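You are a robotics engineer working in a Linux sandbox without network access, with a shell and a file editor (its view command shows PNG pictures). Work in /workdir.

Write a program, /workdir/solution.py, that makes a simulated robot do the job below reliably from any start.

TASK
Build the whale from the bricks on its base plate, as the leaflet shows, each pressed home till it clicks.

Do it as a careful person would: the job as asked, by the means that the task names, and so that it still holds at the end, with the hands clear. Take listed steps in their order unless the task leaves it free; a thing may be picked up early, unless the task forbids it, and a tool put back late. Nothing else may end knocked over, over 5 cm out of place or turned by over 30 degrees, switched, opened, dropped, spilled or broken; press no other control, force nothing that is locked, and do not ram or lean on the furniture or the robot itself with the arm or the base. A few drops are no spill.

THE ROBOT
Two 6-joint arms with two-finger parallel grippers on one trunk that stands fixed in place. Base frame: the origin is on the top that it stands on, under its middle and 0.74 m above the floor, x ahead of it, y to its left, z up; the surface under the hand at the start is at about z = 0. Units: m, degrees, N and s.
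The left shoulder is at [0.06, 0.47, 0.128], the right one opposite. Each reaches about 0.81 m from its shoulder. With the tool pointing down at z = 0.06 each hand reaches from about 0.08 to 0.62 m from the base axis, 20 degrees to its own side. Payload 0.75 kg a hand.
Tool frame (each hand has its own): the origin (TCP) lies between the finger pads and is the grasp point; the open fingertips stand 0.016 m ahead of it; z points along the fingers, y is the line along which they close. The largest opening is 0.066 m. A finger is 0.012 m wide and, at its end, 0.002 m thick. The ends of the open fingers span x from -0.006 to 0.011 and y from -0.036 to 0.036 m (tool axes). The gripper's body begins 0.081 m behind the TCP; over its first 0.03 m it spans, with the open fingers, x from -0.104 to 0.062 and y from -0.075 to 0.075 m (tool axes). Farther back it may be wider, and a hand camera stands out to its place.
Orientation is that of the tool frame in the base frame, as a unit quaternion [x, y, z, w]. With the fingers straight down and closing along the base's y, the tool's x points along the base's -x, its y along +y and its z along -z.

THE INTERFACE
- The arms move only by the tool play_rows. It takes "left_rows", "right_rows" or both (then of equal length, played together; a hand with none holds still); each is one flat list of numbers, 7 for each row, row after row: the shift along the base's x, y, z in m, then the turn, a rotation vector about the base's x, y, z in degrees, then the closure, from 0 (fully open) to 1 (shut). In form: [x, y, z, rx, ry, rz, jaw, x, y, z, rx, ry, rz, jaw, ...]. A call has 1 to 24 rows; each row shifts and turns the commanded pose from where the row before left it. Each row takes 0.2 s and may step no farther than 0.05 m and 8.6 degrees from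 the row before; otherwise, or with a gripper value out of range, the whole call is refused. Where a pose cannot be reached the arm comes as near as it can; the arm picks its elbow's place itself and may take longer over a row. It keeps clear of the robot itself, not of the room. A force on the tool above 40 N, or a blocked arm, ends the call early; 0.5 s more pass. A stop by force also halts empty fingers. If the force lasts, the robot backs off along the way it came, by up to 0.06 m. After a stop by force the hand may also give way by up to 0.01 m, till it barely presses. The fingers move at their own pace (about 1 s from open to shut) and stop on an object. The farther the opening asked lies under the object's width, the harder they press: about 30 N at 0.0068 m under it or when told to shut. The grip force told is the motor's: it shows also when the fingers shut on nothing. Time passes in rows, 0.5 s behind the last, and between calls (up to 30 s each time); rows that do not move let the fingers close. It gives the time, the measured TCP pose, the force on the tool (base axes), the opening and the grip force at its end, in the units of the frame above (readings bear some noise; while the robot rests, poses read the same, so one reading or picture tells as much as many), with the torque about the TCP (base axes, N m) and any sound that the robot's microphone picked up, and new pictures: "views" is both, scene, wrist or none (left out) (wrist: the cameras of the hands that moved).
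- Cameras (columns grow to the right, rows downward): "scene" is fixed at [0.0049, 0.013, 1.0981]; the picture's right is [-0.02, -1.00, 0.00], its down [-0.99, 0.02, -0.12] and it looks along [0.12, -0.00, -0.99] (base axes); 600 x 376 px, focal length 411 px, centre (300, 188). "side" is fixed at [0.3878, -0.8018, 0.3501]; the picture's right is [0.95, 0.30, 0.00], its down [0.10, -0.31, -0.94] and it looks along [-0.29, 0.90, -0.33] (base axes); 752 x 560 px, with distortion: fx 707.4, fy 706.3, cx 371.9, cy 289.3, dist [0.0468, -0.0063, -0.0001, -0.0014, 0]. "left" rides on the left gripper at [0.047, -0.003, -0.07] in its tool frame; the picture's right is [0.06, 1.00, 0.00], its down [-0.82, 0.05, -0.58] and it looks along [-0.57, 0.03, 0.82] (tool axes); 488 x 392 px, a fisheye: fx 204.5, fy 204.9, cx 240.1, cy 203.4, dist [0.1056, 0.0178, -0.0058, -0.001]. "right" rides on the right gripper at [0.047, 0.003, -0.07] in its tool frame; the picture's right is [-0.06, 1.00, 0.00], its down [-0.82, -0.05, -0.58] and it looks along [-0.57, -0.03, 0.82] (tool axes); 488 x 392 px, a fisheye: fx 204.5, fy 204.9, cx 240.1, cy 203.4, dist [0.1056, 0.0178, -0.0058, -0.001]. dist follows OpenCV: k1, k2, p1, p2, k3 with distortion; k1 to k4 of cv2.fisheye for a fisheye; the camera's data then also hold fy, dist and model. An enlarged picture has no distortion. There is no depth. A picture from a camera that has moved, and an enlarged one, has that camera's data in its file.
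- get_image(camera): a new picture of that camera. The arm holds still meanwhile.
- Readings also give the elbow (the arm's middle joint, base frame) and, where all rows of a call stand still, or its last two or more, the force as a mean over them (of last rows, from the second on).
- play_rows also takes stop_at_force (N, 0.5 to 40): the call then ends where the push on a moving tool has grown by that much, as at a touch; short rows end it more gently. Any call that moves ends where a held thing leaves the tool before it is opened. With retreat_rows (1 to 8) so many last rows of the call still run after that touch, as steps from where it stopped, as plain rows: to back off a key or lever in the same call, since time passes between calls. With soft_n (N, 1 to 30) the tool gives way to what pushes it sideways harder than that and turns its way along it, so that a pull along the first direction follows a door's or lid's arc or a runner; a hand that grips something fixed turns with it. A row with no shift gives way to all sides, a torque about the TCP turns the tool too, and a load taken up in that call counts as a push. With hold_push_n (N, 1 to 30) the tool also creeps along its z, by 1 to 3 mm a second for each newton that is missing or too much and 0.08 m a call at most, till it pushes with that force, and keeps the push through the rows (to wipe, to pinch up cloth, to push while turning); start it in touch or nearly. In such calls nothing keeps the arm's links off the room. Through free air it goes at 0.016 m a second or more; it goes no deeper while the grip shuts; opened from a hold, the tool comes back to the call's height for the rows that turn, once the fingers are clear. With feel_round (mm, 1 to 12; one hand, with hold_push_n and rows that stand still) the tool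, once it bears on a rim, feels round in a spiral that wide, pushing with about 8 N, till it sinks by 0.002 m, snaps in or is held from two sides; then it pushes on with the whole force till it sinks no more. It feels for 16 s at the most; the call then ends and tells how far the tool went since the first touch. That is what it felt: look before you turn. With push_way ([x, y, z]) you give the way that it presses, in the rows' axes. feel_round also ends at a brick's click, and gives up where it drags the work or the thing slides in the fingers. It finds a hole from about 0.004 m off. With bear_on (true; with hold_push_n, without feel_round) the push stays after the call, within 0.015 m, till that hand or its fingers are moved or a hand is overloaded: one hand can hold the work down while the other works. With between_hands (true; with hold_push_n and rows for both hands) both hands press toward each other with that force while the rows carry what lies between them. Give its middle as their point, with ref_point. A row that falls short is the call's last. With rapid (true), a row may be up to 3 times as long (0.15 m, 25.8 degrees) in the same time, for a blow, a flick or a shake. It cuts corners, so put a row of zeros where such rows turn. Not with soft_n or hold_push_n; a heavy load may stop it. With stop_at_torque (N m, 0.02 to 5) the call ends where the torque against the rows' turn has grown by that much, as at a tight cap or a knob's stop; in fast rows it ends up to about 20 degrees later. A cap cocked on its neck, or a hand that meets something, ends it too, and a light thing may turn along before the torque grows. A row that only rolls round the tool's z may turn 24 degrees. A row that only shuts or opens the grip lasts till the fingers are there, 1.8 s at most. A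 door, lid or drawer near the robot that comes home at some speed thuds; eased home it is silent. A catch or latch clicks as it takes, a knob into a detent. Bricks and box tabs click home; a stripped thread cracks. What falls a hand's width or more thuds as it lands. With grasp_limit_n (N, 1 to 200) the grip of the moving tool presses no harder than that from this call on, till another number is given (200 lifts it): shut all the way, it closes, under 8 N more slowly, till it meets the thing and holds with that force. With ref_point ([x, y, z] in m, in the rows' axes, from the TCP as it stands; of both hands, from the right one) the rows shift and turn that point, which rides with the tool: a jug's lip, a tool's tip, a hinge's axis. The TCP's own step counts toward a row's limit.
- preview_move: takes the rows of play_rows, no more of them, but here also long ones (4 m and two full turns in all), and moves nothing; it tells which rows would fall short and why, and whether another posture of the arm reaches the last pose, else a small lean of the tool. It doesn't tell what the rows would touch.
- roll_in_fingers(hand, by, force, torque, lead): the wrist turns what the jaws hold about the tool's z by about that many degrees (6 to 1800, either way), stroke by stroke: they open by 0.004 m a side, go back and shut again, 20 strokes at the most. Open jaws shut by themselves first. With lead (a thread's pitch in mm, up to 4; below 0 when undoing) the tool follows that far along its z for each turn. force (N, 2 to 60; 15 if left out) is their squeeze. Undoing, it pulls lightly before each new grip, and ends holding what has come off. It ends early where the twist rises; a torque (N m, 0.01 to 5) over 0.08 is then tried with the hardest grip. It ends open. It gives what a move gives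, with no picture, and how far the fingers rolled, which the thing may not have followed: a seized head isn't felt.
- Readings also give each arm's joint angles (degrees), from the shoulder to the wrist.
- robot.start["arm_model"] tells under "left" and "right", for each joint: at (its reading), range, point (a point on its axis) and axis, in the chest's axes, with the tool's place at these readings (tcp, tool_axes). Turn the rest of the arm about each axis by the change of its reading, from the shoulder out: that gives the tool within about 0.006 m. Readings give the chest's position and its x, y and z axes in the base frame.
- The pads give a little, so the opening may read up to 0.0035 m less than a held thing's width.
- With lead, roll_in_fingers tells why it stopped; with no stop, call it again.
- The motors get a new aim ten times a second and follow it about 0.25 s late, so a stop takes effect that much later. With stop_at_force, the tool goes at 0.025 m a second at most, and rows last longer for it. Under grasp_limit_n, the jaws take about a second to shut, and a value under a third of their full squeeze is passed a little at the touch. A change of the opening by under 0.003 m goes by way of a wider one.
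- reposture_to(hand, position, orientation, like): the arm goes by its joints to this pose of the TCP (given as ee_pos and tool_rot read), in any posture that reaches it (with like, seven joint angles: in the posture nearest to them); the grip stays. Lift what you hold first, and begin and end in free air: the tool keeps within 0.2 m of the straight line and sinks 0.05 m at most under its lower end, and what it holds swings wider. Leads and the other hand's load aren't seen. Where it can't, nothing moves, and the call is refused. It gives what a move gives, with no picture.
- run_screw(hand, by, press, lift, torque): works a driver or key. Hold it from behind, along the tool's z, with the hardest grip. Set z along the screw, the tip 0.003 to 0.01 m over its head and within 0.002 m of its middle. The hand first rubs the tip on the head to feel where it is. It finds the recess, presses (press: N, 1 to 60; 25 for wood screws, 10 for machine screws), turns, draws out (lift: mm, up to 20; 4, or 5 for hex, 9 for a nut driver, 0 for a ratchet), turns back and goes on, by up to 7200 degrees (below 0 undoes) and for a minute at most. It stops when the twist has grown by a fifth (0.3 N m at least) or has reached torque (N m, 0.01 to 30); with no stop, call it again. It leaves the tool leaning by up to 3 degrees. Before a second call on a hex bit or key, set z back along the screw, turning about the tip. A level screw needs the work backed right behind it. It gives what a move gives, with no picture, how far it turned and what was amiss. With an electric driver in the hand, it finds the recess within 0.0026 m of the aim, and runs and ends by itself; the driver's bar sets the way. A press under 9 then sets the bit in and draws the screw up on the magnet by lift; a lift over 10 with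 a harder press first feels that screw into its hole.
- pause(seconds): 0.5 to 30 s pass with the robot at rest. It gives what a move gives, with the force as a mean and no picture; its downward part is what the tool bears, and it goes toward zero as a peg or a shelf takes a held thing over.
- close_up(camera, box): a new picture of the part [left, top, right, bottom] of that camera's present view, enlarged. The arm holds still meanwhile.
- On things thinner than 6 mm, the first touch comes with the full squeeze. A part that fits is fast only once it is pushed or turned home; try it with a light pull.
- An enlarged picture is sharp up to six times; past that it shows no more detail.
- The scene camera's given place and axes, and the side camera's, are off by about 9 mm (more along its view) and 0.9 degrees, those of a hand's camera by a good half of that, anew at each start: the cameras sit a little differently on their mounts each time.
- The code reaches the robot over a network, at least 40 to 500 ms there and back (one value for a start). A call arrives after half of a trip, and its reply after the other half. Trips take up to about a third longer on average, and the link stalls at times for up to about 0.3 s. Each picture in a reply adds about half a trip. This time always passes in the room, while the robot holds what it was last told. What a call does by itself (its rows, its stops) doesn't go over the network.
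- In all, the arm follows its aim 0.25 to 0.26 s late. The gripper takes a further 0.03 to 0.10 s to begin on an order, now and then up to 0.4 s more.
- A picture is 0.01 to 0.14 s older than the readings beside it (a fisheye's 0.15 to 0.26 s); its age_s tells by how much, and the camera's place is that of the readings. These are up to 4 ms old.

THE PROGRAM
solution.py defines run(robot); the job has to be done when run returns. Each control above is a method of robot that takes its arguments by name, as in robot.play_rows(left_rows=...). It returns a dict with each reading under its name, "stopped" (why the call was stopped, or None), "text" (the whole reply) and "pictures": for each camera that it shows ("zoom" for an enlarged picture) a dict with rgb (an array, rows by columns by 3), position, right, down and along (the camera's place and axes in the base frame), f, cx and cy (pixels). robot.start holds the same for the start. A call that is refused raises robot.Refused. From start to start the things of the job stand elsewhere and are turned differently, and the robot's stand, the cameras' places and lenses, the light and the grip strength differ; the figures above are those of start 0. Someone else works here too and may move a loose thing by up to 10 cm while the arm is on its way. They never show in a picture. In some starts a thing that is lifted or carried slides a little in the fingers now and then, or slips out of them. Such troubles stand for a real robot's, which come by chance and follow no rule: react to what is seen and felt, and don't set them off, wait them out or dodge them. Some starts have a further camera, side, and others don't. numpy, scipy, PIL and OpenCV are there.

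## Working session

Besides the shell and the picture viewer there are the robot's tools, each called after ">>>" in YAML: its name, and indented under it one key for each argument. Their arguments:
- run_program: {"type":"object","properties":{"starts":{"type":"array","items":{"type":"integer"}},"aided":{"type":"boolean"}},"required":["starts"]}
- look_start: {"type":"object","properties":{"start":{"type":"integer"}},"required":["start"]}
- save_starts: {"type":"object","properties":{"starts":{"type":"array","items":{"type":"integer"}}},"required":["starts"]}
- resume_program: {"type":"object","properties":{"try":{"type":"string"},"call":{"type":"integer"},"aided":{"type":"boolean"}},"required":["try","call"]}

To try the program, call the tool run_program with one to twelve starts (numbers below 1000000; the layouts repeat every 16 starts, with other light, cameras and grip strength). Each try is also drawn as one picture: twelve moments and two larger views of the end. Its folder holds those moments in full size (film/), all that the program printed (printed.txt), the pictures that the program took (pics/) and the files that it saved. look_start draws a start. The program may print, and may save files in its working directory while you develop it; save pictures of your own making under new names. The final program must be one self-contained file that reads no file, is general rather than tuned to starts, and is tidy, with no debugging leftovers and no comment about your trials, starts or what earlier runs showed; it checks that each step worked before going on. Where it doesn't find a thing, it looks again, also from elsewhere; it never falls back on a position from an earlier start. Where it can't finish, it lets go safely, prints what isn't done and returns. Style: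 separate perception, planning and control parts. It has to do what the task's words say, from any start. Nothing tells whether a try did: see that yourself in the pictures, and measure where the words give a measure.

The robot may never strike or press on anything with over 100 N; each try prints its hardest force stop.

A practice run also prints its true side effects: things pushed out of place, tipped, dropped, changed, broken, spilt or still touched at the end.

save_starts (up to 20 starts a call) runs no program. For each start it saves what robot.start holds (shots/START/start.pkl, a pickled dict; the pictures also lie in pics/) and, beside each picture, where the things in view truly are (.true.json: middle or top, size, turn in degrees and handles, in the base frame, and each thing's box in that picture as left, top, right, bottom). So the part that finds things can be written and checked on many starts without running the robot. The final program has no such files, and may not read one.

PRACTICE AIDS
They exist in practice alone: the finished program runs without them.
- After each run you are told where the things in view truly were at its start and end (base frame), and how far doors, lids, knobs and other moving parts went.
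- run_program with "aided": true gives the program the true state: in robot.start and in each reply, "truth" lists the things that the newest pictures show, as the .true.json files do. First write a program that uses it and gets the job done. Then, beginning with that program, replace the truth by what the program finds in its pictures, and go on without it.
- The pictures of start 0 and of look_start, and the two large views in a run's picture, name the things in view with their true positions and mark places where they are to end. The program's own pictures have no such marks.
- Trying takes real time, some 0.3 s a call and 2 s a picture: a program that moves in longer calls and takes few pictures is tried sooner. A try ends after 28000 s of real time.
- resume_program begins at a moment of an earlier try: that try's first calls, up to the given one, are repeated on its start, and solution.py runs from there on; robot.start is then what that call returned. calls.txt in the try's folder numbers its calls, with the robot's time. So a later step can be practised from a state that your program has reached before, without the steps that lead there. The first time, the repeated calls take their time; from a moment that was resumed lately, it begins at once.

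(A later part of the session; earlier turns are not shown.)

```bash
cd /workdir; ls; cat ov.py; cat build.sh; wc -l src/*.py solution.py
```

```text
__pycache__
base0.py
build.sh
dev.py
ed.py
exp1.py
exp1b.py
kin0.py
lg.sh
ov.py
pics
plot.py
runs
shots
solution.py
src
start0
t1.py
t10.py
t11.py
t12.py
t13.py
t14.py
t15.py
t16.py
t17.py
t18.py
t19.py
t2.py
t20.py
t21.py
t22.py
t23.py
t24.py
t25.py
t26.py
t27.py
t28.py
t29.py
t3.py
t30.py
t31.py
t32.py
t33.py
t4.py
t5.py
t6.py
t7.py
t8.py
t9.py
v
vs.py
SEED_DROPS = True
STATE["until"]=1700; STATE["most"]=16
DROPS = {0: (0, 0), 2: (1.5, 2), 3: (0, 0), 4: (-5, 0), 6: (4, 0), 7: (0, 0), 8: (0, 4), 10: (0, 13), 11: (2, 1)}
_look = Builder.look_down_on
def _drop(self, arm, grip):
    base = _look(self, arm, grip)
    k = len(self.table.built)
    if arm.load is not None and k in DROPS:
        dx, dy = DROPS.pop(k)
        if dx or dy:
            goal = base @ pose((dx * MM, dy * MM, 0)) @ grip
            arm.follow([raised(goal, arm.tips[2, 3] - goal[2, 3])])
        log("DROP", show(inverse(base @ LEAFLET[k].seat) @ arm.tips @ arm.held))
        load, arm.load = arm.load, None
        arm.grip(36 * MM); arm.load = load; arm.grip(0.0)
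    return base
if SEED_DROPS: Builder.look_down_on = _drop
#!/bin/bash
cd /workdir
if [ "$1" = final ]; then cat src/[a-y]_*.py | grep -v '#DBG$' > solution.py
else cat src/[a-z]_*.py $1 > solution.py; fi
python3 -m py_compile solution.py && wc -l solution.py
   299 src/a_geometry.py
   181 src/b_fit.py
   166 src/c_hand.py
   362 src/d_scan.py
   117 src/e_table.py
   368 src/f_plan.py
   240 src/g_arm.py
   612 src/h_build.py
    26 src/z_debug.py
  2388 solution.py
  4759 total
```

```bash
cd /workdir; cat src/h_build.py
```

```text
# =============================================================================
# Control: the job
# =============================================================================

def surroundings(place, shape, margin):
    """The corners of a box round a part."""
    low, high = np.r_[-shape.half - margin, 0], np.r_[shape.half + margin, shape.height + STUD_H]
    return apply(place, list(itertools.product(*zip(low, high))))


def studs_under(table, step):
    """The studs that the step's part is to grip, in its seat's frame."""
    studs = apply(inverse(step.seat), table.assembly.studs())
    return studs[(np.abs(studs) < np.r_[step.kind.shape.half, MM]).all(1)]


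def finger_room(table, tips):
    """How far the fingertips, at that pose in the base plate's frame, stay above the studs next to them."""
    ends = apply(tips, [(x, y, 0) for x in (-TIP_HALF, TIP_HALF) for y in (-20 * MM, 20 * MM)])
    offsets = ends[:, None] - (table.assembly.studs() + (0, 0, STUD_H))
    return offsets[np.linalg.norm(offsets[..., :2], axis=2) < 10 * MM, 2].min(initial=np.inf)


def lie_of(shape, place):
    """How a part lies at `place` in its seat's frame: how far it is aside, and how high."""
    lies = place @ flat_pose(0, 0, 0, wrap(yaw_of(place), shape.symmetry) - yaw_of(place))
    feet = np.c_[shape.outline, np.zeros(len(shape.outline))] * 0.75
    log("lies", show(difference(lies, np.eye(4))), "aside %.2f" % (np.linalg.norm((apply(lies, feet) - feet)[:, :2], axis=1).max() / MM))  #DBG
    return np.linalg.norm((apply(lies, feet) - feet)[:, :2], axis=1).max(), lies[2, 3]


def side_step(table, step):
    """A shift in the base plate's frame that keeps the step's part off its neighbour while it comes down."""
    for other in table.built:
        way = step.seat[0, 3] - other.seat[0, 3]
        beside = other.seat[2, 3] + other.kind.shape.height > step.seat[2, 3] + MM
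        lengths = [np.abs(apply(s.seat, s.kind.shape.corners)[:, 0] - s.seat[0, 3]).max() for s in (step, other)]
        if beside and abs(way) < sum(lengths) + 3 * MM:
            return pose((np.sign(way) * 3 * MM, 0, 0))
    return np.eye(4)


class Builder:
    """Builds the whale step by step, checking each move with the cameras."""

    ATTEMPTS = 6
    RELAY_COST = 1.3
    LOOKOUTS = [(0.07, 0.24), (0.22, 0.47), (0.13, 0.07), (0.24, 0.26), (0.4, 0.46), (0.36, 0.22), (0.28, 0.05)]
    RESTING, ENTERED = STUD_H + 0.1 * MM, STUD_H - 0.5 * MM

    def __init__(self, robot):
        self.robot, self.ear = robot, Ear()
        self.arms = {arm.reach: arm for arm in (Arm(robot, "left", self.ear), Arm(robot, "right", self.ear))}
        self.table = Table()
        self.at_work = None
        self.wanted_room = Planner.LEAST_ROOM
        self.on_studs = self.astray = False

    @property
    def planner(self):
        return Planner(self.table, list(self.arms))

    def persist(self, action, *arguments):
        """Do something, and try again after a setback."""
        for attempt in range(self.ATTEMPTS):
            try:
                if attempt:
                    self.recover()
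                return action(*arguments)
            except Setback as setback:
                print("Setback:", setback)
                log("SETBACK", setback)  #DBG
                STATE["setbacks"] += 1  #DBG
                if STATE["setbacks"] >= STATE["most"]: break  #DBG
        raise Setback("too many setbacks")

    def build(self):
        for arm in self.arms.values():
            self.park(arm)
        self.persist(self.get_bearings)
        self.persist(self.sweep, 0.85, lambda: sum(part.known for part in self.table.loose) >= len(LEAFLET))
        for step in LEAFLET:
            log("==== STEP", len(self.table.built), step.kind.name)  #DBG
            self.wanted_room = Planner.LEAST_ROOM
            self.astray = self.ear.clicked = False
            self.persist(self.add, step)
            self.table.built.append(step)
            save()  #DBG

    # --- getting about -------------------------------------------------------

    def park(self, arm):
        goal = hand_down(0.3, 1.02 * arm.reach.shoulder[1], 0.2, 0.0)
        if self.at_work is arm:
            self.travel(arm, goal)
            self.at_work = None
        elif np.linalg.norm(difference(goal, arm.tips)[:3]) > 0.03:
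            arm.follow([raised(arm.tips, max(0.2 - arm.tips[2, 3], 0)), goal])

    def travel(self, arm, goal):
        if self.at_work not in (None, arm):
            self.park(self.at_work)
        self.at_work = arm
        log("travel", arm.side, show(goal))  #DBG
        if STATE["clock"] > STATE["until"]: save(); raise SystemExit  #DBG
        arm.follow(self.planner.route(arm.reach, arm.tips, goal, arm.outline()), 0.045)
        if np.linalg.norm(difference(goal, arm.tips)[:3]) > 20 * MM:
            raise Setback("the %s hand did not get where it was sent" % arm.side)

    def recover(self):
        """Get the hand free and empty, and see what lies under it."""
        arm, table = self.at_work, self.table
        if arm is None:
            return
        load, arm.load = arm.load, None
        arm.relax()
        arm.grip((1 - arm.closure) * OPEN_WIDTH)
        if load is not None and arm.grips_a_part and not self.on_studs:
            arm.load = load
            arm.rise(25 * MM)
            return self.put_down(arm, next(step for step in LEAFLET if step.kind is load), arm.reach)
        if arm.closure == 1 and arm.opening > 4 * MM:
            self.let_go(arm, max(arm.opening + 4 * MM, 38 * MM))
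        arm.rise(max(LOOSE_TOP + Planner.HOVER - arm.tips[2, 3], 15 * MM))
        arm.grip(OPEN_WIDTH)
        self.astray |= load is not None
        known = [part for part in table.loose if part.kind is load and part.score > Sighting.CLEAR]
        self.scan(arm)
        if sum(part.kind is load and part.score > Sighting.CLEAR for part in table.loose) > len(known):
            self.astray = False

    # --- taking stock --------------------------------------------------------

    def overhead_picture(self):
        """The scene camera's picture, with the work area put together from enlarged tiles."""
        zoom = 4
        data = dict(self.robot.get_image(camera="scene")["pictures"]["scene"])
        whole = Picture(data)
        mosaic = cv2.resize(whole.rgb, None, fx=zoom, fy=zoom, interpolation=cv2.INTER_CUBIC)
        area = np.array([(x, y, 0) for x in np.arange(-0.06, 0.53, 0.02) for y in np.arange(-0.52, 0.6, 0.02)])
        pixels = whole.project(apply(inverse(whole.frame), area))
        size = whole.size // zoom
        for corner in np.unique(pixels[whole.contains(pixels)] // size, axis=0).astype(int) * size:
            box = np.r_[corner, np.minimum(corner + size, whole.size)]
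            tile = self.robot.close_up(camera="scene", box=box.tolist())["pictures"]["zoom"]["rgb"]
            piece = mosaic[box[1] * zoom:box[3] * zoom, box[0] * zoom:box[2] * zoom]
            tile = cv2.resize(tile, piece.shape[1::-1])
            piece[:] = np.clip(tile * (piece.mean((0, 1)) / np.maximum(tile.mean((0, 1)), 1)), 0, 255)
        data.update({key: data[key] * zoom for key in ("f", "fy", "cx", "cy") if key in data}, rgb=mosaic)
        return Picture(data)

    def survey(self):
        """Map the table from above, with both arms out of the way."""
        if self.at_work is not None:
            self.park(self.at_work)
        self.table.see_from_above(self.overhead_picture())
        for arm in self.arms.values():
            if self.table.base is None:
                self.table.see_from_above(Picture(self.robot.get_image(camera=arm.side)["pictures"][arm.side]))
        if self.table.base is None:
            raise Setback("the base plate is not to be seen")

    def choose_heading(self):
        """The bare base plate is alike from both ends: point the whale so that its seats are easiest to reach."""
        options = []
        for _ in range(2):
            self.table.base = self.table.base @ flat_pose(0, 0, 0, np.pi)
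            planner = self.planner
            options.append((sum(min(planner.best_seater(step)[0], 20) for step in LEAFLET), self.table.base))
        self.table.base = min(options, key=lambda option: option[0])[1]
        log("heading", [o[0] for o in options], show(self.table.base))  #DBG

    def get_bearings(self):
        """Map the table and calibrate the arms, so that all three cameras see the base plate at one place."""
        table, arms, places = self.table, list(self.arms.values()), []
        self.survey()
        self.choose_heading()
        from_above = table.base
        for arm in arms:
            self.find_fingers(arm)
            track = object()
            for side in (-1, 1):
                self.view_base(arm, side * 25 * DEG, side * 40 * MM, track)
            places.append(table.base)
        if not (alike(*places, 50 * MM, 9 * DEG) and alike(table.base, from_above, 65 * MM, 9 * DEG)):
            raise Setback("the base plate has moved")
        swings = np.array([np.cross((0, 0, 1), table.base[:3, 3] - arm.reach.shoulder) for arm in arms])
        turns = np.linalg.solve(swings[:, :2].T * (1, -1), difference(places[1], places[0])[:2])
        for arm, turn in zip(arms, turns):
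            arm.calibration.offsets[0] += turn * arm.chain.axes[0, 2]
        table.base = nudged(table.base, turns[1] * np.r_[swings[1], 0, 0, 1])
        table.correct_overview(difference(table.base, from_above))
        log("bearings", turns / DEG, show(difference(places[1], places[0])), show(difference(table.base, from_above)))  #DBG

    def find_fingers(self, arm):
        """Measure where the hand's camera sits, by a look at the fingers against the plain board."""
        side, best = np.sign(arm.reach.shoulder[1]), 0.0
        for along, turn in ((0.3, 0), (0.2, 15), (0.26, -15)):
            self.travel(arm, hand_down(*apply(self.table.board, (-side * along, -0.02, 0.1)), (turn - side * 90) * DEG))
            mount, score = arm.find_own_fingers()
            if score > best:
                arm.mount, best = mount, score
            if best > 0.9:
                break
        if best < 0.6:
            raise Setback("the %s camera does not show its fingers" % arm.side)
        arm.set_opening(OPEN_WIDTH)

    def view_base(self, arm, turn=0.0, aside=0.0, track=None):
        """Find the base plate from a height at which the hand's camera shows all of it; returns the picture."""
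        table = self.table
        height = max(0.1, apply(table.base, table.assembly.corners())[:, 2].max() + 0.06)
        tips = hand_down(*table.base[:2, 3], height, arm.reach.bearing(table.base[:3, 3]) + turn)
        tips[:3, 3] = arm.reach.towards(apply(tips, (0.02, aside, 0)), 40 * MM)
        self.travel(arm, tips)
        picture = arm.look(surroundings(table.base, BASE_PLATE.shape, 60 * MM))
        fit = table.see_base(picture, arm.covers(2 * MM), FAIR_FIT - 0.12 * self.astray)
        if fit is None:
            self.survey()
            raise Setback("the base plate is not where it was")
        table.base = table.standing(arm.learn_from(fit, track, Board.FLOOR))
        picture.frame = arm.camera
        log("calib %.2f" % fit.score, fit.rivalled, show(table.base), arm.calibration.offsets / DEG)  #DBG
        return picture

    def scan(self, arm, radius=0.13):
        """Map what lies round the hand."""
        picture = arm.look()
        if arm.load is not None:
            self.measure_grip(arm, picture)
        middle = arm.tips[:3, 3]
        for part in self.table.see_from_hand(picture, arm.covers(2 * MM), middle, radius):
            part.inspected = part.whole and part.distance(middle) < 0.06

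    def sweep(self, most_seen, done):
        """Scan the places of which the overhead camera sees at most that share, the worst first, till done."""
        overview, lookouts = self.table.overview, []
        for reach, (x, y) in itertools.product(self.arms, self.LOOKOUTS):
            point = np.array([x, y * np.sign(reach.shoulder[1]), 0.13])
            near = np.linalg.norm(overview.points[..., :2] - point[:2], axis=2) < 0.09
            lookouts.append((overview.bare[near].mean(), reach, point))
        for seen, reach, point in sorted(lookouts, key=lambda lookout: lookout[0]):
            if done() or seen > most_seen:
                return
            planner = self.planner
            views = [hand_down(*point, yaw) for yaw in np.arange(-180, 180, 45) * DEG]
            self.arms[reach].set_opening(OPEN_WIDTH)
            self.travel(self.arms[reach], min(views, key=lambda tips: planner.strain(reach, tips)))
            self.scan(self.arms[reach], 0.17)

    def search(self, kind):
        """Look for a missing part from above, then with the hands."""
        self.survey()
        self.sweep(1.0, lambda: self.table.candidates(kind))
        if not self.table.candidates(kind):
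            self.astray = True
            raise Setback("no %s is to be found" % kind.name)

    def bring_base_into_reach(self):
        """Drag the base plate a little if the arms can hardly reach the seats that are left."""
        steps = LEAFLET[len(self.table.built):]
        shift = self.planner.better_place_for_base(steps, 45 * MM)
        reach, tips = (None, None) if shift is None else self.planner.dragging(shift)
        if reach is None:
            return
        log("drag base", shift / MM)  #DBG
        arm, grip = self.arms[reach], inverse(self.table.base) @ tips
        arm.set_opening(OPEN_WIDTH)
        self.look_down_on(arm, grip)
        tips = self.table.base @ grip
        arm.grip(0.0)
        arm.follow([raised(tips, arm.tips[2, 3] - tips[2, 3]), raised(tips, STUD_H + 4 * MM)], 10 * MM)
        arm.hop(tips, 2.0)
        arm.drag(shift, 3.0)
        arm.relax()
        self.table.base = pose(shift) @ self.table.base
        arm.set_opening(0.0)
        arm.rise(20 * MM)
        arm.set_opening(OPEN_WIDTH)
        self.look_down_on(arm, grip)

    # --- fetching a part -----------------------------------------------------

    def add(self, step):
        """Fetch the step's part, seat it and check it; after a setback, go on from where the part is."""
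        if self.astray and self.retrieve(step):
            return
        self.bring_base_into_reach()
        arm = self.fetch(step)
        base = self.seat(arm, step)
        if not self.press_home(arm, step, base):
            raise Setback("the %s is not seated" % step.kind.name)

    def fetch(self, step):
        """Returns the arm that now holds the step's part; the other arm brings the part nearer if need be."""
        for relays in range(4):
            arm, part, grasp, direct = self.find(step, self.RELAY_COST * 4 ** relays)
            self.take(arm, step.kind, upright(part.pose), grasp)
            if direct:
                return arm
            self.put_down(arm, step, self.planner.best_seater(step)[1])
        raise Setback("the %s can't be brought to its seat" % step.kind.name)
< truncated lines 305-334 >
...)
        if arm is not None:
            arm.set_opening(OPEN_WIDTH)
            lift = Obstacles(assembly_boxes(self.table)).lift_over(apply(tips, arm.outline()), 8 * MM)
            self.travel(arm, raised(tips, max(lift + HEADROOM, least - tips[2, 3])))
        return arm

    def find_fallen(self, step):
        """The pose of the step's part if it lies tipped over on the table or anyhow on the whale; else None."""
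        table, kind = self.table, step.kind
        for part in list(table.loose):
            if part.score < Sighting.CLEAR and colour_distance(part.tint, kind.colour) < 4:
                arm = self.go_over(*self.planner.viewpoint(part.pose[:3, 3], list(self.arms)))
                place = arm and table.see_stray(arm.look(), arm.covers(2 * MM), kind, part.pose[:3, 3])
                if place is not None:
                    return place
        arm = self.arms[self.planner.best_seater(step)[1]]
        arm.set_opening(OPEN_WIDTH)
        for turn in (-35 * DEG, 35 * DEG):
            place = table.see_stray(self.view_base(arm, turn), arm.covers(2 * MM), kind, table.base[:3, 3])
            if place is not None:
                return place
        return None

    def retrieve(self, step):
        """Deal with a part that has gone astray: press it home if it lies on its seat (True), else lay it down flat."""
        table, shape = self.table, step.kind.shape
        place = self.find_fallen(step)
        if place is None:
            self.astray = False
            return self.ear.clicked
        table.forget(*table.parts_near(place[:3, 3], table.SAME_PLACE))
        aside, height = lie_of(shape, inverse(table.base @ step.seat) @ place)
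        over = apply(place, shape.corners)[:, 2].max() + 25 * MM
        if aside < 2.5 * MM and height < self.RESTING + 3 * MM:
            _, reach, grip = self.planner.best_seater(step)
            arm = self.go_over(reach, table.base @ self.planner.seating(reach, step, grip)[1] @ grip, over)
            if self.press_home(arm, step, table.base):
                return True
        way = self.planner.rescuing(shape, place)
        if way is None:
            raise Setback("the fallen %s can't be taken" % step.kind.name)
        reach, grasp = way
        arm = self.go_over(reach, place @ grasp.tips, over)
        self.take(arm, step.kind, place, grasp, flat=False)
        self.put_down(arm, step, self.planner.best_seater(step)[1])
        return False

    def take(self, arm, kind, place, grasp, flat=True):
        """Take the part that lies at `place`, after a last look at it from close by."""
        table, goal = self.table, place @ grasp.tips
        over = raised(goal, apply(place, kind.shape.corners)[:, 2].max() + STUD_H + 8 * MM - goal[2, 3])
        level = raised(goal, arm.tips[2, 3] - goal[2, 3])
        arm.set_opening(grasp.opening)
        if abs(wrap(hand_yaw(goal) - hand_yaw(arm.tips))) > 20 * DEG:
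            self.travel(arm, level)
        arm.follow([level, over], 15 * MM)

        picture = arm.look(surroundings(place, kind.shape, 8 * MM))
        hidden = cover(*arm.covers(), (table.assembly, inverse(picture.frame) @ table.base, -1 * MM))
        if flat:
            fit = fit_standing(picture, kind.body, place, kind.shape.height, 7 * MM, np.arange(-6, 7, 3) * DEG, hidden, 0.6 * MM)
        else:
            fit = fit_near(picture, kind, [inverse(picture.frame) @ place], hidden)
        shot("take", picture, (kind.body, fit))  #DBG
        log("take %.2f" % fit.score, show(difference(arm.camera @ fit.pose, place)), arm.calibration.offsets / DEG)  #DBG
        if fit.score < FAIR_FIT:
            raise Setback("the %s is no longer where it was" % kind.name)
        place = upright(arm.learn_from(fit, floor=floor_at(table.board, place[:3, 3]))) if flat else arm.camera @ fit.pose
        goal = place @ grasp.tips
        arm.follow([raised(goal, arm.tips[2, 3] - goal[2, 3]), goal], 8 * MM)
        slack = 0.9 * MM if kind.shape.height < BRICK_H else 2 * MM
        for blocked in (6 * MM, 2.5 * MM, 2.5 * MM):
            miss = difference(arm.tips, goal)
            if miss[2] > blocked or (np.linalg.norm(miss[:2]) < 2 * MM and abs(miss[2]) < slack):
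                break
            arm.trim(goal)
        if arm.tips[2, 3] - goal[2, 3] > 2.5 * MM:
            self.wanted_room += 1.5 * MM
            raise Setback("the fingers don't get down beside the %s" % kind.name)

        arm.grip(0.0)
        log("grip %.1f" % (arm.opening / MM), show(difference(goal, arm.tips)))  #DBG
        if not arm.grips_a_part:
            raise Setback("the fingers missed the %s" % kind.name)
        arm.load, arm.held = kind, inverse(arm.tips) @ place
        arm.held[1, 3] = inverse(grasp.tips)[1, 3]
        self.on_studs = self.astray = False
        table.forget(*table.parts_near(place[:3, 3], table.SAME_PLACE))
        arm.rise(22 * MM)
        self.measure_grip(arm)

    def measure_grip(self, arm, picture=None):
        """See how the part sits in the fingers; it may have slid."""
        kind = arm.load
        if picture is None:
            picture = arm.look(surroundings(arm.tips @ arm.held, kind.shape, 8 * MM))
        swings = [pose(rotation=rot((0, angle * DEG, 0))) for angle in (0, -14, 14, -28, 28)]
        fit = fit_near(picture, kind, [inverse(arm.mount) @ swing @ arm.held for swing in swings], cover(*arm.covers()[:1]))
        shot("held", picture, (kind.body, fit))  #DBG
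        log("  held %.2f" % fit.score, "slid", show(difference(arm.mount @ fit.pose, arm.held)), "at", (arm.mount @ fit.pose)[:3, 3] / MM)  #DBG
        if fit.score < FAIR_FIT - 0.07:
            raise Setback("the %s is not to be seen in the fingers" % kind.name)
        arm.held = arm.mount @ fit.pose

    def put_down(self, arm, step, taker):
        """Lay the held part where the arm with the reach `taker` can take it again."""
        kind, table = arm.load, self.table
        for _ in range(4):
            grip = laying(kind.shape, arm.held)
            place = self.planner.free_spot(step, grip, arm.reach, taker, arm.tips[:3, 3])
            if place is None:
                break
            log("put down", show(place))  #DBG
            self.travel(arm, raised(place @ grip, LOOSE_TOP + HEADROOM - place[2, 3]))
            self.scan(arm)
            grip = laying(kind.shape, arm.held)
            if self.planner.room_for(kind.shape, place, grip) < 3 * MM:
                continue
            goal = place @ grip
            arm.follow([raised(goal, arm.tips[2, 3] - goal[2, 3]), raised(goal, 3 * MM)], 10 * MM)
            if arm.tips[2, 3] - goal[2, 3] < 8 * MM:
                arm.press(2.0, max(arm.tips[2, 3] - goal[2, 3], 0))
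            if arm.tips[2, 3] - goal[2, 3] < 3.5 * MM:
                table.note(kind, upright(arm.tips @ arm.held, place[2, 3]))
                return self.let_go(arm, 44 * MM)
            table.note(None, place)
            arm.relax()
            arm.rise(25 * MM)
        raise Setback("there is no room to put the %s down" % kind.name)

    def let_go(self, arm, opening):
        arm.load = None
        arm.relax()
        arm.grip(opening)
        arm.rise(26 * MM)

    # --- seating a part ------------------------------------------------------

    def look_down_on(self, arm, grip):
        """Bring the hand over the pose `grip` in the base plate's frame, and see where the base plate is."""
        table = self.table
        for _ in range(4):
            expected, goal = table.base, table.base @ grip
            if self.planner.strain(arm.reach, goal) == np.inf:
                raise Setback("the base plate is out of reach")
            lift = Obstacles(assembly_boxes(table)).lift_over(apply(goal, arm.outline()), 20 * MM)
            self.travel(arm, raised(goal, max(lift + HEADROOM, 20 * MM)))
            picture = arm.look(surroundings(expected, BASE_PLATE.shape, 15 * MM))
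            if arm.load is not None:
                self.measure_grip(arm, picture)
            fit = table.see_base(picture, arm.covers())
            if fit is None:
                self.survey()
                continue
            base = arm.learn_from(fit, floor=Board.FLOOR)
            table.base = table.standing(base)
            log("hover %.2f" % fit.score, fit.rivalled, show(difference(base, expected)), arm.calibration.offsets / DEG)  #DBG
            if fit.rivalled and not alike(base, expected, 7 * MM):
                self.view_base(arm)
            elif alike(base @ grip, goal, 20 * MM, 10 * DEG):
                return base
        raise Setback("the base plate is not where it was")

    def measure_base(self, arm, picture, base, covers):
        """The base plate's pose, from a picture that shows it close to `base`."""
        assembly, hidden = self.table.assembly, cover(*covers)
        fit = fit_edges(picture, assembly, inverse(picture.frame) @ base, information_of(8 * MM, 3 * DEG), hidden)
        if fit.score < 0.5:
            level = assembly.corners()[:, 2].mean()
            fit = max(fit, fit_standing(picture, assembly, base, level, 7 * MM, np.arange(-2, 3, 2) * DEG, hidden),
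                      key=lambda item: item.score)
        shot("seat", picture, (assembly, fit))  #DBG
        log("  base %.2f" % fit.score, "moved", show(difference(picture.frame @ fit.pose, base)))  #DBG
        if fit.score < FAIR_FIT:
            raise Setback("the base plate is not where it was")
        self.table.base = self.table.standing(picture.frame @ fit.pose)
        return picture.frame @ fit.pose

    def seat(self, arm, step):
        """Set the part lightly on the studs till it is seen to lie right, then press it home and let go.

        Where the fingers would jam between the studs beside the part, it is only set on. Returns the base plate's pose.
        """
        table, shape = self.table, step.kind.shape
        seat = self.planner.seating(arm.reach, step, inverse(arm.held))[1]
        base = self.look_down_on(arm, seat @ inverse(arm.held))
        presses, just_pressed = 0, False
        for _ in range(20):
            aside, height = lie_of(shape, inverse(base @ seat) @ arm.tips @ arm.held)
            rest = base @ seat @ pose((0, 0, self.RESTING)) @ inverse(arm.held)
            room = finger_room(table, seat @ inverse(arm.held))
            self.on_studs = entered = height < self.ENTERED and aside < 2 * MM
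            if entered and (self.ear.clicked or presses == 2):
                break
            if not entered and (room < -3.4 * MM or self.planner.strain(arm.reach, rest) == np.inf):
                raise Setback("the %s has slid too far in the fingers" % step.kind.name)
            if (entered and room > 0) or (aside < 0.6 * MM and height < self.RESTING + 0.6 * MM and not just_pressed):
                self.on_studs = True
                if room <= 0:
                    arm.press(4.5, 0.0)
                    break
                arm.press(33 if entered and just_pressed else min(7 + 2.8 * len(studs_under(table, step)), 30), max(height, 0))
                presses, just_pressed = presses + entered, True
                if self.ear.clicked:
                    break
            elif height < 12 * MM and tilt_of(inverse(rest) @ arm.tips_at(arm.trimmed(rest, arm.joints))) < 1.6 * DEG:
                arm.hop(rest, 3.0)
                just_pressed = False
            else:
                self.come_close(arm, rest, base @ side_step(table, step) @ inverse(base))
                just_pressed = False
            picture = arm.look(surroundings(base @ seat, shape, 22 * MM))
            self.measure_grip(arm, picture)
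            base = self.measure_base(arm, picture, base, arm.covers())
        else:
            raise Setback("the %s does not find its studs" % step.kind.name)
        self.astray = True
        self.let_go(arm, 39 * MM)
        return base

    def come_close(self, arm, rest, aside):
        """Go to just above `rest`, shifted aside, and leaning so that the wrist's last step sets the hand upright."""
        goal = arm.tips_at(arm.trimmed(raised(aside @ rest, 3.5 * MM), arm.joints_for(rest, arm.joints)))
        clear = raised(arm.tips, max(goal[2, 3] + 3 * MM - arm.tips[2, 3], 0))
        arm.follow([clear, raised(goal, clear[2, 3] - goal[2, 3]), goal], 8 * MM)

    def press_home(self, arm, step, base):
        """Push on the part's studs till it is seen to be down and has clicked. False if it does not lie on its seat."""
        kind, shape, studs = step.kind, step.kind.shape, studs_under(self.table, step)
        for pushes in range(4):
            picture = arm.look(surroundings(base @ step.seat, shape, 22 * MM))
            back = inverse(picture.frame)
            base = self.measure_base(arm, picture, base, arm.covers() + [(kind.body, back @ base @ step.seat, 3 * MM)])
            hidden = cover(*arm.covers(), (self.table.assembly, back @ base, -0.3 * MM))
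            fit = fit_near(picture, kind, [back @ base @ step.seat @ pose((0, 0, 0 if self.ear.clicked else 2 * MM))], hidden)
            shot("sure", picture, (kind.body, fit))  #DBG
            lies = inverse(base @ step.seat) @ picture.frame @ fit.pose
            gap = apply(lies, studs)[:, 2].max()
            there = fit.score > FAIR_FIT - 0.07 and lie_of(shape, lies)[0] < 2.5 * MM and gap > -3 * MM
            log("SURE %.2f" % fit.score, "gap %.1f" % (gap / MM), "click", self.ear.clicked)  #DBG
            if self.ear.clicked and (gap < 1.6 * MM or pushes or not there):
                return True
            if not there or (pushes > 1 and gap > 3 * MM):
                return False
            if pushes == 3:
                print("The %s is down, but no click was heard." % kind.name)
                return True
            middle = np.r_[np.clip(studs.mean(0)[:2], shape.studs.min(0), shape.studs.max(0)), shape.height + STUD_H]
            top = hand_down(*apply(base @ step.seat @ lies, middle), hand_yaw(arm.tips))
            arm.grip(PITCH - TIP_THICK)
            arm.follow([raised(top, arm.tips[2, 3] - top[2, 3]), raised(top, 4 * MM)], 8 * MM)
            arm.hop(top, 3.0)
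            arm.press(min(14 + 2 * len(studs) + 6 * pushes, 33), max(lies[2, 3], 0))
            arm.relax()
            arm.rise(16 * MM)
            arm.grip(44 * MM)

    def finish(self):
        """Put down what is still held and take the hand away."""
        arm = self.at_work
        if arm is not None:
            if arm.load is not None:
                self.persist(self.recover)
            self.park(arm)


def run(robot):
    builder = Builder(robot)
    for stage in (builder.build, builder.finish):
        try:
            stage()
        except (Setback, robot.Refused) as trouble:
            print("Stopped:", trouble)
        finally:  #DBG
            save()  #DBG
    left = [step.kind.name for step in LEAFLET[len(builder.table.built):]]
    print("Not placed: " + ", ".join(left) if left else "The whale is built.")
    print("clock", STATE["clock"])  #DBG
```

```bash
cd /workdir; sed -n 300,338p src/h_build.py; cat src/g_arm.py
```

```text
            self.take(arm, step.kind, upright(part.pose), grasp)
            if direct:
                return arm
            self.put_down(arm, step, self.planner.best_seater(step)[1])
        raise Setback("the %s can't be brought to its seat" % step.kind.name)

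    def find(self, step, relay_cost):
        """Bring a hand over a part of the step's kind and make sure of it. Returns how to take it."""
        table, arm = self.table, None
        for _ in range(10):
            if not table.candidates(step.kind):
                self.search(step.kind)
                arm = None
            planner, candidates = self.planner, table.candidates(step.kind)
            for part in candidates:
                if arm is not None and part.inspected and part.distance(arm.tips[:3, 3]) < 0.06:
                    plan = planner.fetching(step, part, [arm.reach], relay_cost, self.wanted_room)
                    if plan is not None:
                        log("plan", arm.side, "open", plan[1].opening, "centred", plan[1].plain, "direct", plan[2])  #DBG
                        return arm, part, plan[1], plan[2]
            part, plan = candidates[0], None
            if part.known and part.kind.shape.columns == step.kind.shape.columns:
                plan = planner.fetching(step, part, list(self.arms), relay_cost, self.wanted_room)
            if plan is None:
                arm = self.go_over(*planner.viewpoint(part.pose[:3, 3], list(self.arms)))
            else:
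                arm = self.go_over(plan[0], table.standing(part.pose) @ plan[1].tips)
            if arm is not None:
                self.scan(arm)
            table.forget(part)
        raise Setback("no %s can be taken" % step.kind.name)

    def go_over(self, reach, tips, least=LOOSE_TOP + Planner.HOVER):
        """Bring the open hand of the arm with that reach above the pose, clear of the whale; returns the arm."""
        arm = self.arms.get(reach)
        if arm is not None:
            arm.set_opening(OPEN_WIDTH)
            lift = Obstacles(assembly_boxes(self.table)).lift_over(apply(tips, arm.outline()), 8 * MM)
            self.travel(arm, raised(tips, max(lift + HEADROOM, least - tips[2, 3])))


# =============================================================================
# Control: one arm
# =============================================================================

class Setback(Exception):
    """Something did not go as planned."""


class Ear:
    """Follows the sounds of the bricks: a click as one goes home, a pop as one comes off."""

    def __init__(self):
        self.clicked = False

    def listen(self, reply):
        for line in reply["text"].splitlines():
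            if line.startswith("heard") and ("click" in line or "pop" in line):
                self.clicked = line.rfind("click") > line.rfind("pop")
            if "heard" in line: log(line)  #DBG


class Arm:
    """Moves the fingertips of one arm, allowing for the joints' offsets, friction and softness."""

    PLAY = np.array([0.28, 0.65, 0.35, 0.12, 0.15, 0.3]) * DEG
    FINEST = np.array([0.02, 0.04, 0.04, 0.04, 0.04, 0.1]) * DEG
    STIFFNESS = np.array([43, 265, 227, 10, 37, 10.4])
    SAG = np.array([0, 1.85, 1.8, 0, 0, 0]) * DEG
    SHOULDER, SHOULDER_AND_WRIST = 1, [1, 3, 4, 5]
    ROW_SHIFT, ROW_TURN, MOST_ROWS = 0.048, 8.4 * DEG, 24

    def __init__(self, robot, side, ear):
        self.robot, self.side, self.ear = robot, side, ear
        self.chain = Chain(robot.start, side)
        self.reach = Reach(self.chain)
        self.calibration = Calibration(self.chain)
        self.lens = Picture(robot.start["pictures"][side])
        self.told_mount = inverse(self.chain.forward(self.chain.home)[0]) @ self.lens.frame
        self.mount = self.told_mount
        self.load = self.held = None
        self.pressing = False
        self._read(robot.start)
        self.aim = self.joints
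        self.set_opening(self.opening)

    # --- state ---------------------------------------------------------------

    def _read(self, reply):
        tcp = pose(reply[self.side + "_ee_pos"], Rotation.from_quat(reply[self.side + "_tool_rot"]).as_matrix())
        guess = np.array(reply[self.side + "_joint angles"])[Chain.JOINTS] * DEG
        self.joints = self.chain.solve(tcp @ TCP_TO_TIPS, guess)[0]
        self.opening = reply[self.side + "_grip_width"]
        self.ear.listen(reply)
        self.force = np.array(reply[self.side + "_force"])  #DBG
        STATE["clock"] = reply["clock"]  #DBG

    def tips_at(self, joints):
        return self.chain.forward(joints + self.calibration.offsets)[0]

    @property
    def tips(self):
        return self.tips_at(self.joints)

    @property
    def camera(self):
        return self.tips @ self.mount

    @property
    def grips_a_part(self):
        return self.closure == 1 and abs(self.opening - 2 * PITCH) < 5 * MM

    def outline(self):
        """Points round the hand and the part in it, in the fingertips' frame."""
        points = hand_points(max(self.opening, (1 - self.closure) * OPEN_WIDTH))
        if self.load is None:
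            return points
        return np.r_[points, apply(self.held, np.r_[ring_round(self.load.shape), self.load.shape.corners])]

    def joints_for(self, tips, near):
        offsets = self.calibration.offsets
        return self.chain.solve(tips, near + offsets)[0] - offsets

    def trimmed(self, tips, near):
        """Joint angles that give the place and heading of `tips` by shoulder and wrist alone.

        These joints are the easiest to move by a fraction of a millimetre; the hand leans a little for it.
        """
        joints, free = near.copy(), np.ix_([0, 1, 2, 5], self.SHOULDER_AND_WRIST)
        for _ in range(2):
            now, jacobian = self.chain.forward(joints + self.calibration.offsets)
            joints[self.SHOULDER_AND_WRIST] += np.linalg.solve(jacobian[free], difference(tips, now)[[0, 1, 2, 5]])
        return joints

    # --- rows ----------------------------------------------------------------

    def _aims(self, path):
        """The motors' aims along a path of joint angles: a turning joint is led by the play that friction leaves."""
        aims, last, lead, idle = [], self.joints, np.zeros(6), np.zeros(6)
        for joints in path:
            turning = np.abs(joints - last) > self.FINEST
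            idle = np.where(turning, 0, idle + 1)
            lead = np.where(turning, np.sign(joints - last) * self.PLAY, lead * (idle < 2))
            last = np.where(turning, joints, last)
            aims.append(joints + lead)
        return aims

    def _command(self, aim):
        """The pose to command for an aim: shoulder and elbow sag in proportion to their levers."""
        return self.chain.forward(aim + self.SAG * self.chain.forward(aim)[1][2])[0] @ inverse(TCP_TO_TIPS)

    def _play(self, aims, pressing=False):
        """Play one row for each aim. In free air, a part of the miss that is left corrects the aim as it is known."""
        places = [self._command(aim) for aim in [self.aim] + aims]
        rows = []
        for here, there in zip(places, places[1:]):
            step = difference(there, here)
            count = 1 + int(max(np.linalg.norm(step[:3]) / self.ROW_SHIFT, np.linalg.norm(step[3:]) / self.ROW_TURN))
            rows += [[*(step[:3] / count), *(step[3:] / count / DEG), self.closure]] * count
        before = (self.joints, self.aim)  #DBG
        self.pressing = False
        for batch in np.array_split(rows, 1 + (len(rows) - 1) // self.MOST_ROWS):
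            reply = self.robot.play_rows(**{self.side + "_rows": batch.ravel().tolist()})
            self._read(reply)
            self.aim = self.joints
            if reply["stopped"]:
                raise Setback("the %s arm was stopped: %s" % (self.side, reply["stopped"]))
        self.pressing = pressing
        self.aim = aims[-1] if pressing else self.joints + np.clip(0.4 * (aims[-1] - self.joints), -self.PLAY, self.PLAY)
        STATE["moves"].append((self.side, STATE["clock"], before, np.array(aims), self.joints, pressing, self.force))  #DBG
        if self.load is not None and not self.grips_a_part:
            log("opening", self.opening)  #DBG
            raise Setback("the %s slipped out of the fingers" % self.load.name)

    # --- in free air ---------------------------------------------------------

    def follow(self, places, step=0.04):
        """Carry the fingertips through the poses, by straight pieces."""
        path, here = [self.joints], self.tips
        for there in places:
            change = difference(there, here)
            count = 1 + int(max(np.linalg.norm(change[:3]) / step, np.linalg.norm(change[3:]) / (7.5 * DEG)))
            for k in range(1, count + 1):
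                path.append(self.joints_for(nudged(here, change * k / count), path[-1]))
            here = there
        self._play(self._aims(path[1:] + [path[-1]] * 2))
        log("  follow %s n%d miss %s F %s" % (self.side, len(path), show(difference(here, self.tips)), self.force))  #DBG

    def rise(self, height):
        self.follow([raised(self.tips, height)], 12 * MM)

    def trim(self, tips):
        self._play(self._aims([self.trimmed(tips, self.joints)] * 3))
        log("  trim miss %s" % show(difference(tips, self.tips)))  #DBG

    def set_opening(self, opening):
        """The fingers go to this opening with the next move."""
        self.closure = float(np.clip(1 - opening / OPEN_WIDTH, 0, 1))

    def grip(self, opening):
        self.set_opening(opening)
        self._play([self.joints])

    # --- in touch ------------------------------------------------------------

    def _give(self, force):
        """How far past their places the joints have to be aimed for the fingertips to push down with that force."""
        jacobian = self.chain.forward(self.joints + self.calibration.offsets)[1]
        return -force * jacobian[2] / self.STIFFNESS * (0, 1, 1, 0, 0, 0)

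    def hop(self, tips, force, lift=3 * MM):
        """Lift clear by the shoulder, shift by the wrist, and come down at `tips` with a light force."""
        goal = self.trimmed(tips, self.joints)
        clear, over = self.joints.copy(), self.trimmed(raised(tips, lift), goal)[self.SHOULDER]
        clear[self.SHOULDER] = min(clear[self.SHOULDER], over)
        above = goal.copy()
        above[self.SHOULDER] = clear[self.SHOULDER]
        aims = self._aims([clear] * (1 + self.pressing) + [above] * 3 + [(above + goal) / 2, goal])
        self._play(aims + [aims[-1] + self._give(force)], pressing=True)
        log("  hop way", (goal - clear) / DEG, "left", (goal - self.joints) / DEG, "F", self.force)  #DBG

    def press(self, force, travel):
        """Push straight down with that force, on a thing that may give way by `travel`."""
        aim = self.trimmed(raised(self.tips, -travel), self.joints) + self._give(force)
        aim[self.SHOULDER] += self.PLAY[self.SHOULDER]
        self._play(list(np.linspace(self.aim, aim, 7)[1:]) + [aim], pressing=True)
        log("  press %.0f F" % force, self.force, "click", self.ear.clicked)  #DBG

    def drag(self, shift, force):
        """Slide the fingertips along the table while they push down with that force."""
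        start, path = self.tips, [self.joints]
        for share in np.linspace(0, 1, 2 + int(np.linalg.norm(shift) / (4 * MM)))[1:]:
            path.append(self.joints_for(pose(share * shift) @ start, path[-1]))
        self._play([aim + self._give(force) for aim in self._aims(path[1:] + path[-1:])], pressing=True)
        log("  drag miss", show(difference(pose(shift) @ start, self.tips)), self.force)  #DBG

    def relax(self):
        if self.pressing:
            self._play(list(np.linspace(self.aim, self.joints, 4)[1:]))

    # --- the hand's camera ---------------------------------------------------

    def look(self, points=None):
        """An enlarged picture of the given points (base frame), or of all that is under the hand."""
        middle, half = self.lens.size * (0.5, 0.36), 122
        if points is not None:
            pixels = self.lens.project(apply(inverse(self.camera), points))
            low, high = np.maximum(pixels.min(0) - 6, 0), np.minimum(pixels.max(0) + 6, self.lens.size)
            half = np.clip((high - low).max() / 2, 42, half)
            middle = np.clip((low + high) / 2, half + 16, self.lens.size - half - 16)
        reply = self.robot.close_up(camera=self.side, box=[int(v) for v in np.r_[middle - half, middle + half]])
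        self.ear.listen(reply)
        picture = Picture(reply["pictures"]["zoom"])
        self.joints = self.chain.solve(picture.frame @ inverse(self.told_mount), self.joints)[0]
        picture.frame = self.camera
        return picture

    def covers(self, margin=0.7 * MM):
        """What the hand itself hides from its camera: the fingers and the part between them."""
        back = inverse(self.mount)
        fingers = [(Fingers(self.opening), back, margin)]
        return fingers if self.load is None else fingers + [(self.load.body, back @ self.held, margin)]

    def learn_from(self, fit, track=None, floor=None):
        """Correct the joints' offsets by a look at a flat thing; returns that thing's pose in the base frame."""
        self.calibration.add(object() if track is None else track, self.joints, self.mount @ fit.pose, floor)
        return self.camera @ fit.pose

    def find_own_fingers(self):
        """Measure where the camera sits on the hand; returns the score of the match."""
        pictures = []
        for opening in (60 * MM, 30 * MM):
            self.grip(opening)
            span = apply(self.tips, [(0, -0.045, 0), (0, 0.045, 0), (0, 0, -0.02)])
            pictures.append((self.look(span), self.opening))
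        place, score = find_fingertips(pictures, inverse(self.told_mount))
        shot("fingers", pictures[0][0], (Fingers(pictures[0][1]), Fit(place, score)))  #DBG
        log("fingers %.2f" % score, show(difference(inverse(place), self.told_mount)))  #DBG
        return inverse(place), score
```

>>> run_program:
  starts: [37]

```text
start 37: the program ran to its end; ended at 760 s after 271 calls; force stops 0; side effects: none; picture: runs/024_start37/film.png
truly, at the start (base frame, m): light green base plate middle [0.374, -0.121, 0.013], turned 57.0 degrees; white two-by-four brick middle [0.394, 0.16, 0.02], turned -1.0 degrees; white two-by-three brick middle [0.36, 0.279, 0.02], turned -117.0 degrees; grey two-by-six building plate middle [0.162, -0.348, 0.005], turned -118.0 degrees; red two-by-two building plate middle [0.136, 0.002, 0.005], turned 106.0 degrees; blue two-by-four building plate middle [0.247, 0.067, 0.013], turned -2.0 degrees; blue two-by-four brick middle [0.353, -0.399, 0.02], turned 159.0 degrees; blue two-by-two sloped brick middle [0.164, 0.189, 0.012], turned 52.0 degrees; blue two-by-two brick middle [0.092, -0.181, 0.012], turned 95.0 degrees; grey two-by-four building plate middle [0.235, 0.396, 0.005], turned 166.0 degrees; blue two-by-two sloped brick middle [0.26, 0.136, 0.02], turned 10.0 degrees; light blue round brick middle [0.33, 0.048, 0.02], turned -90.0 degrees; white round plate middle [0.283, -0.333, 0.013], turned -141.0 degrees; building board middle [0.335, -0.08, 0.007], turned -90.0 degrees
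truly, at the end (base frame, m): light green base plate middle [0.373, -0.121, 0.013], turned 58.0 degrees; white two-by-four brick middle [0.39, -0.094, 0.026], turned -122.0 degrees; white two-by-three brick middle [0.361, -0.142, 0.026], turned -122.0 degrees; grey two-by-six building plate middle [0.384, -0.106, 0.043], turned 148.0 degrees; red two-by-two building plate middle [0.136, 0.002, 0.005], turned 106.0 degrees; blue two-by-four building plate middle [0.247, 0.067, 0.013], turned -2.0 degrees; blue two-by-four brick middle [0.353, -0.399, 0.02], turned 159.0 degrees; blue two-by-two sloped brick middle [0.164, 0.189, 0.012], turned 52.0 degrees; blue two-by-two brick middle [0.092, -0.181, 0.012], turned 95.0 degrees; grey two-by-four building plate middle [0.235, 0.396, 0.005], turned 166.0 degrees; blue two-by-two sloped brick middle [0.26, 0.136, 0.02], turned 10.0 degrees; light blue round brick middle [0.33, 0.048, 0.02], turned -90.0 degrees; white round plate middle [0.283, -0.333, 0.013], turned -141.0 degrees
Setback: the white 2x4 brick slipped out of the fingers
The white 2x3 brick is down, but no click was heard.
Setback: the grey 2x6 plate slipped out of the fingers
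Setback: the fallen grey 2x6 plate can't be taken
Setback: the fallen grey 2x6 plate can't be taken
Setback: the fallen grey 2x6 plate can't be taken
Setback: the fallen grey 2x6 plate can't be taken
Setback: the fallen grey 2x6 plate can't be taken
Stopped: too many setbacks
Not placed: grey 2x6 plate, blue 2x4 plate, red 2x2 plate, blue 2x4 brick, blue sloped brick, blue 2x2 brick, grey 2x4 plate, blue sloped brick, light blue round brick, white round plate
clock 760.2
```

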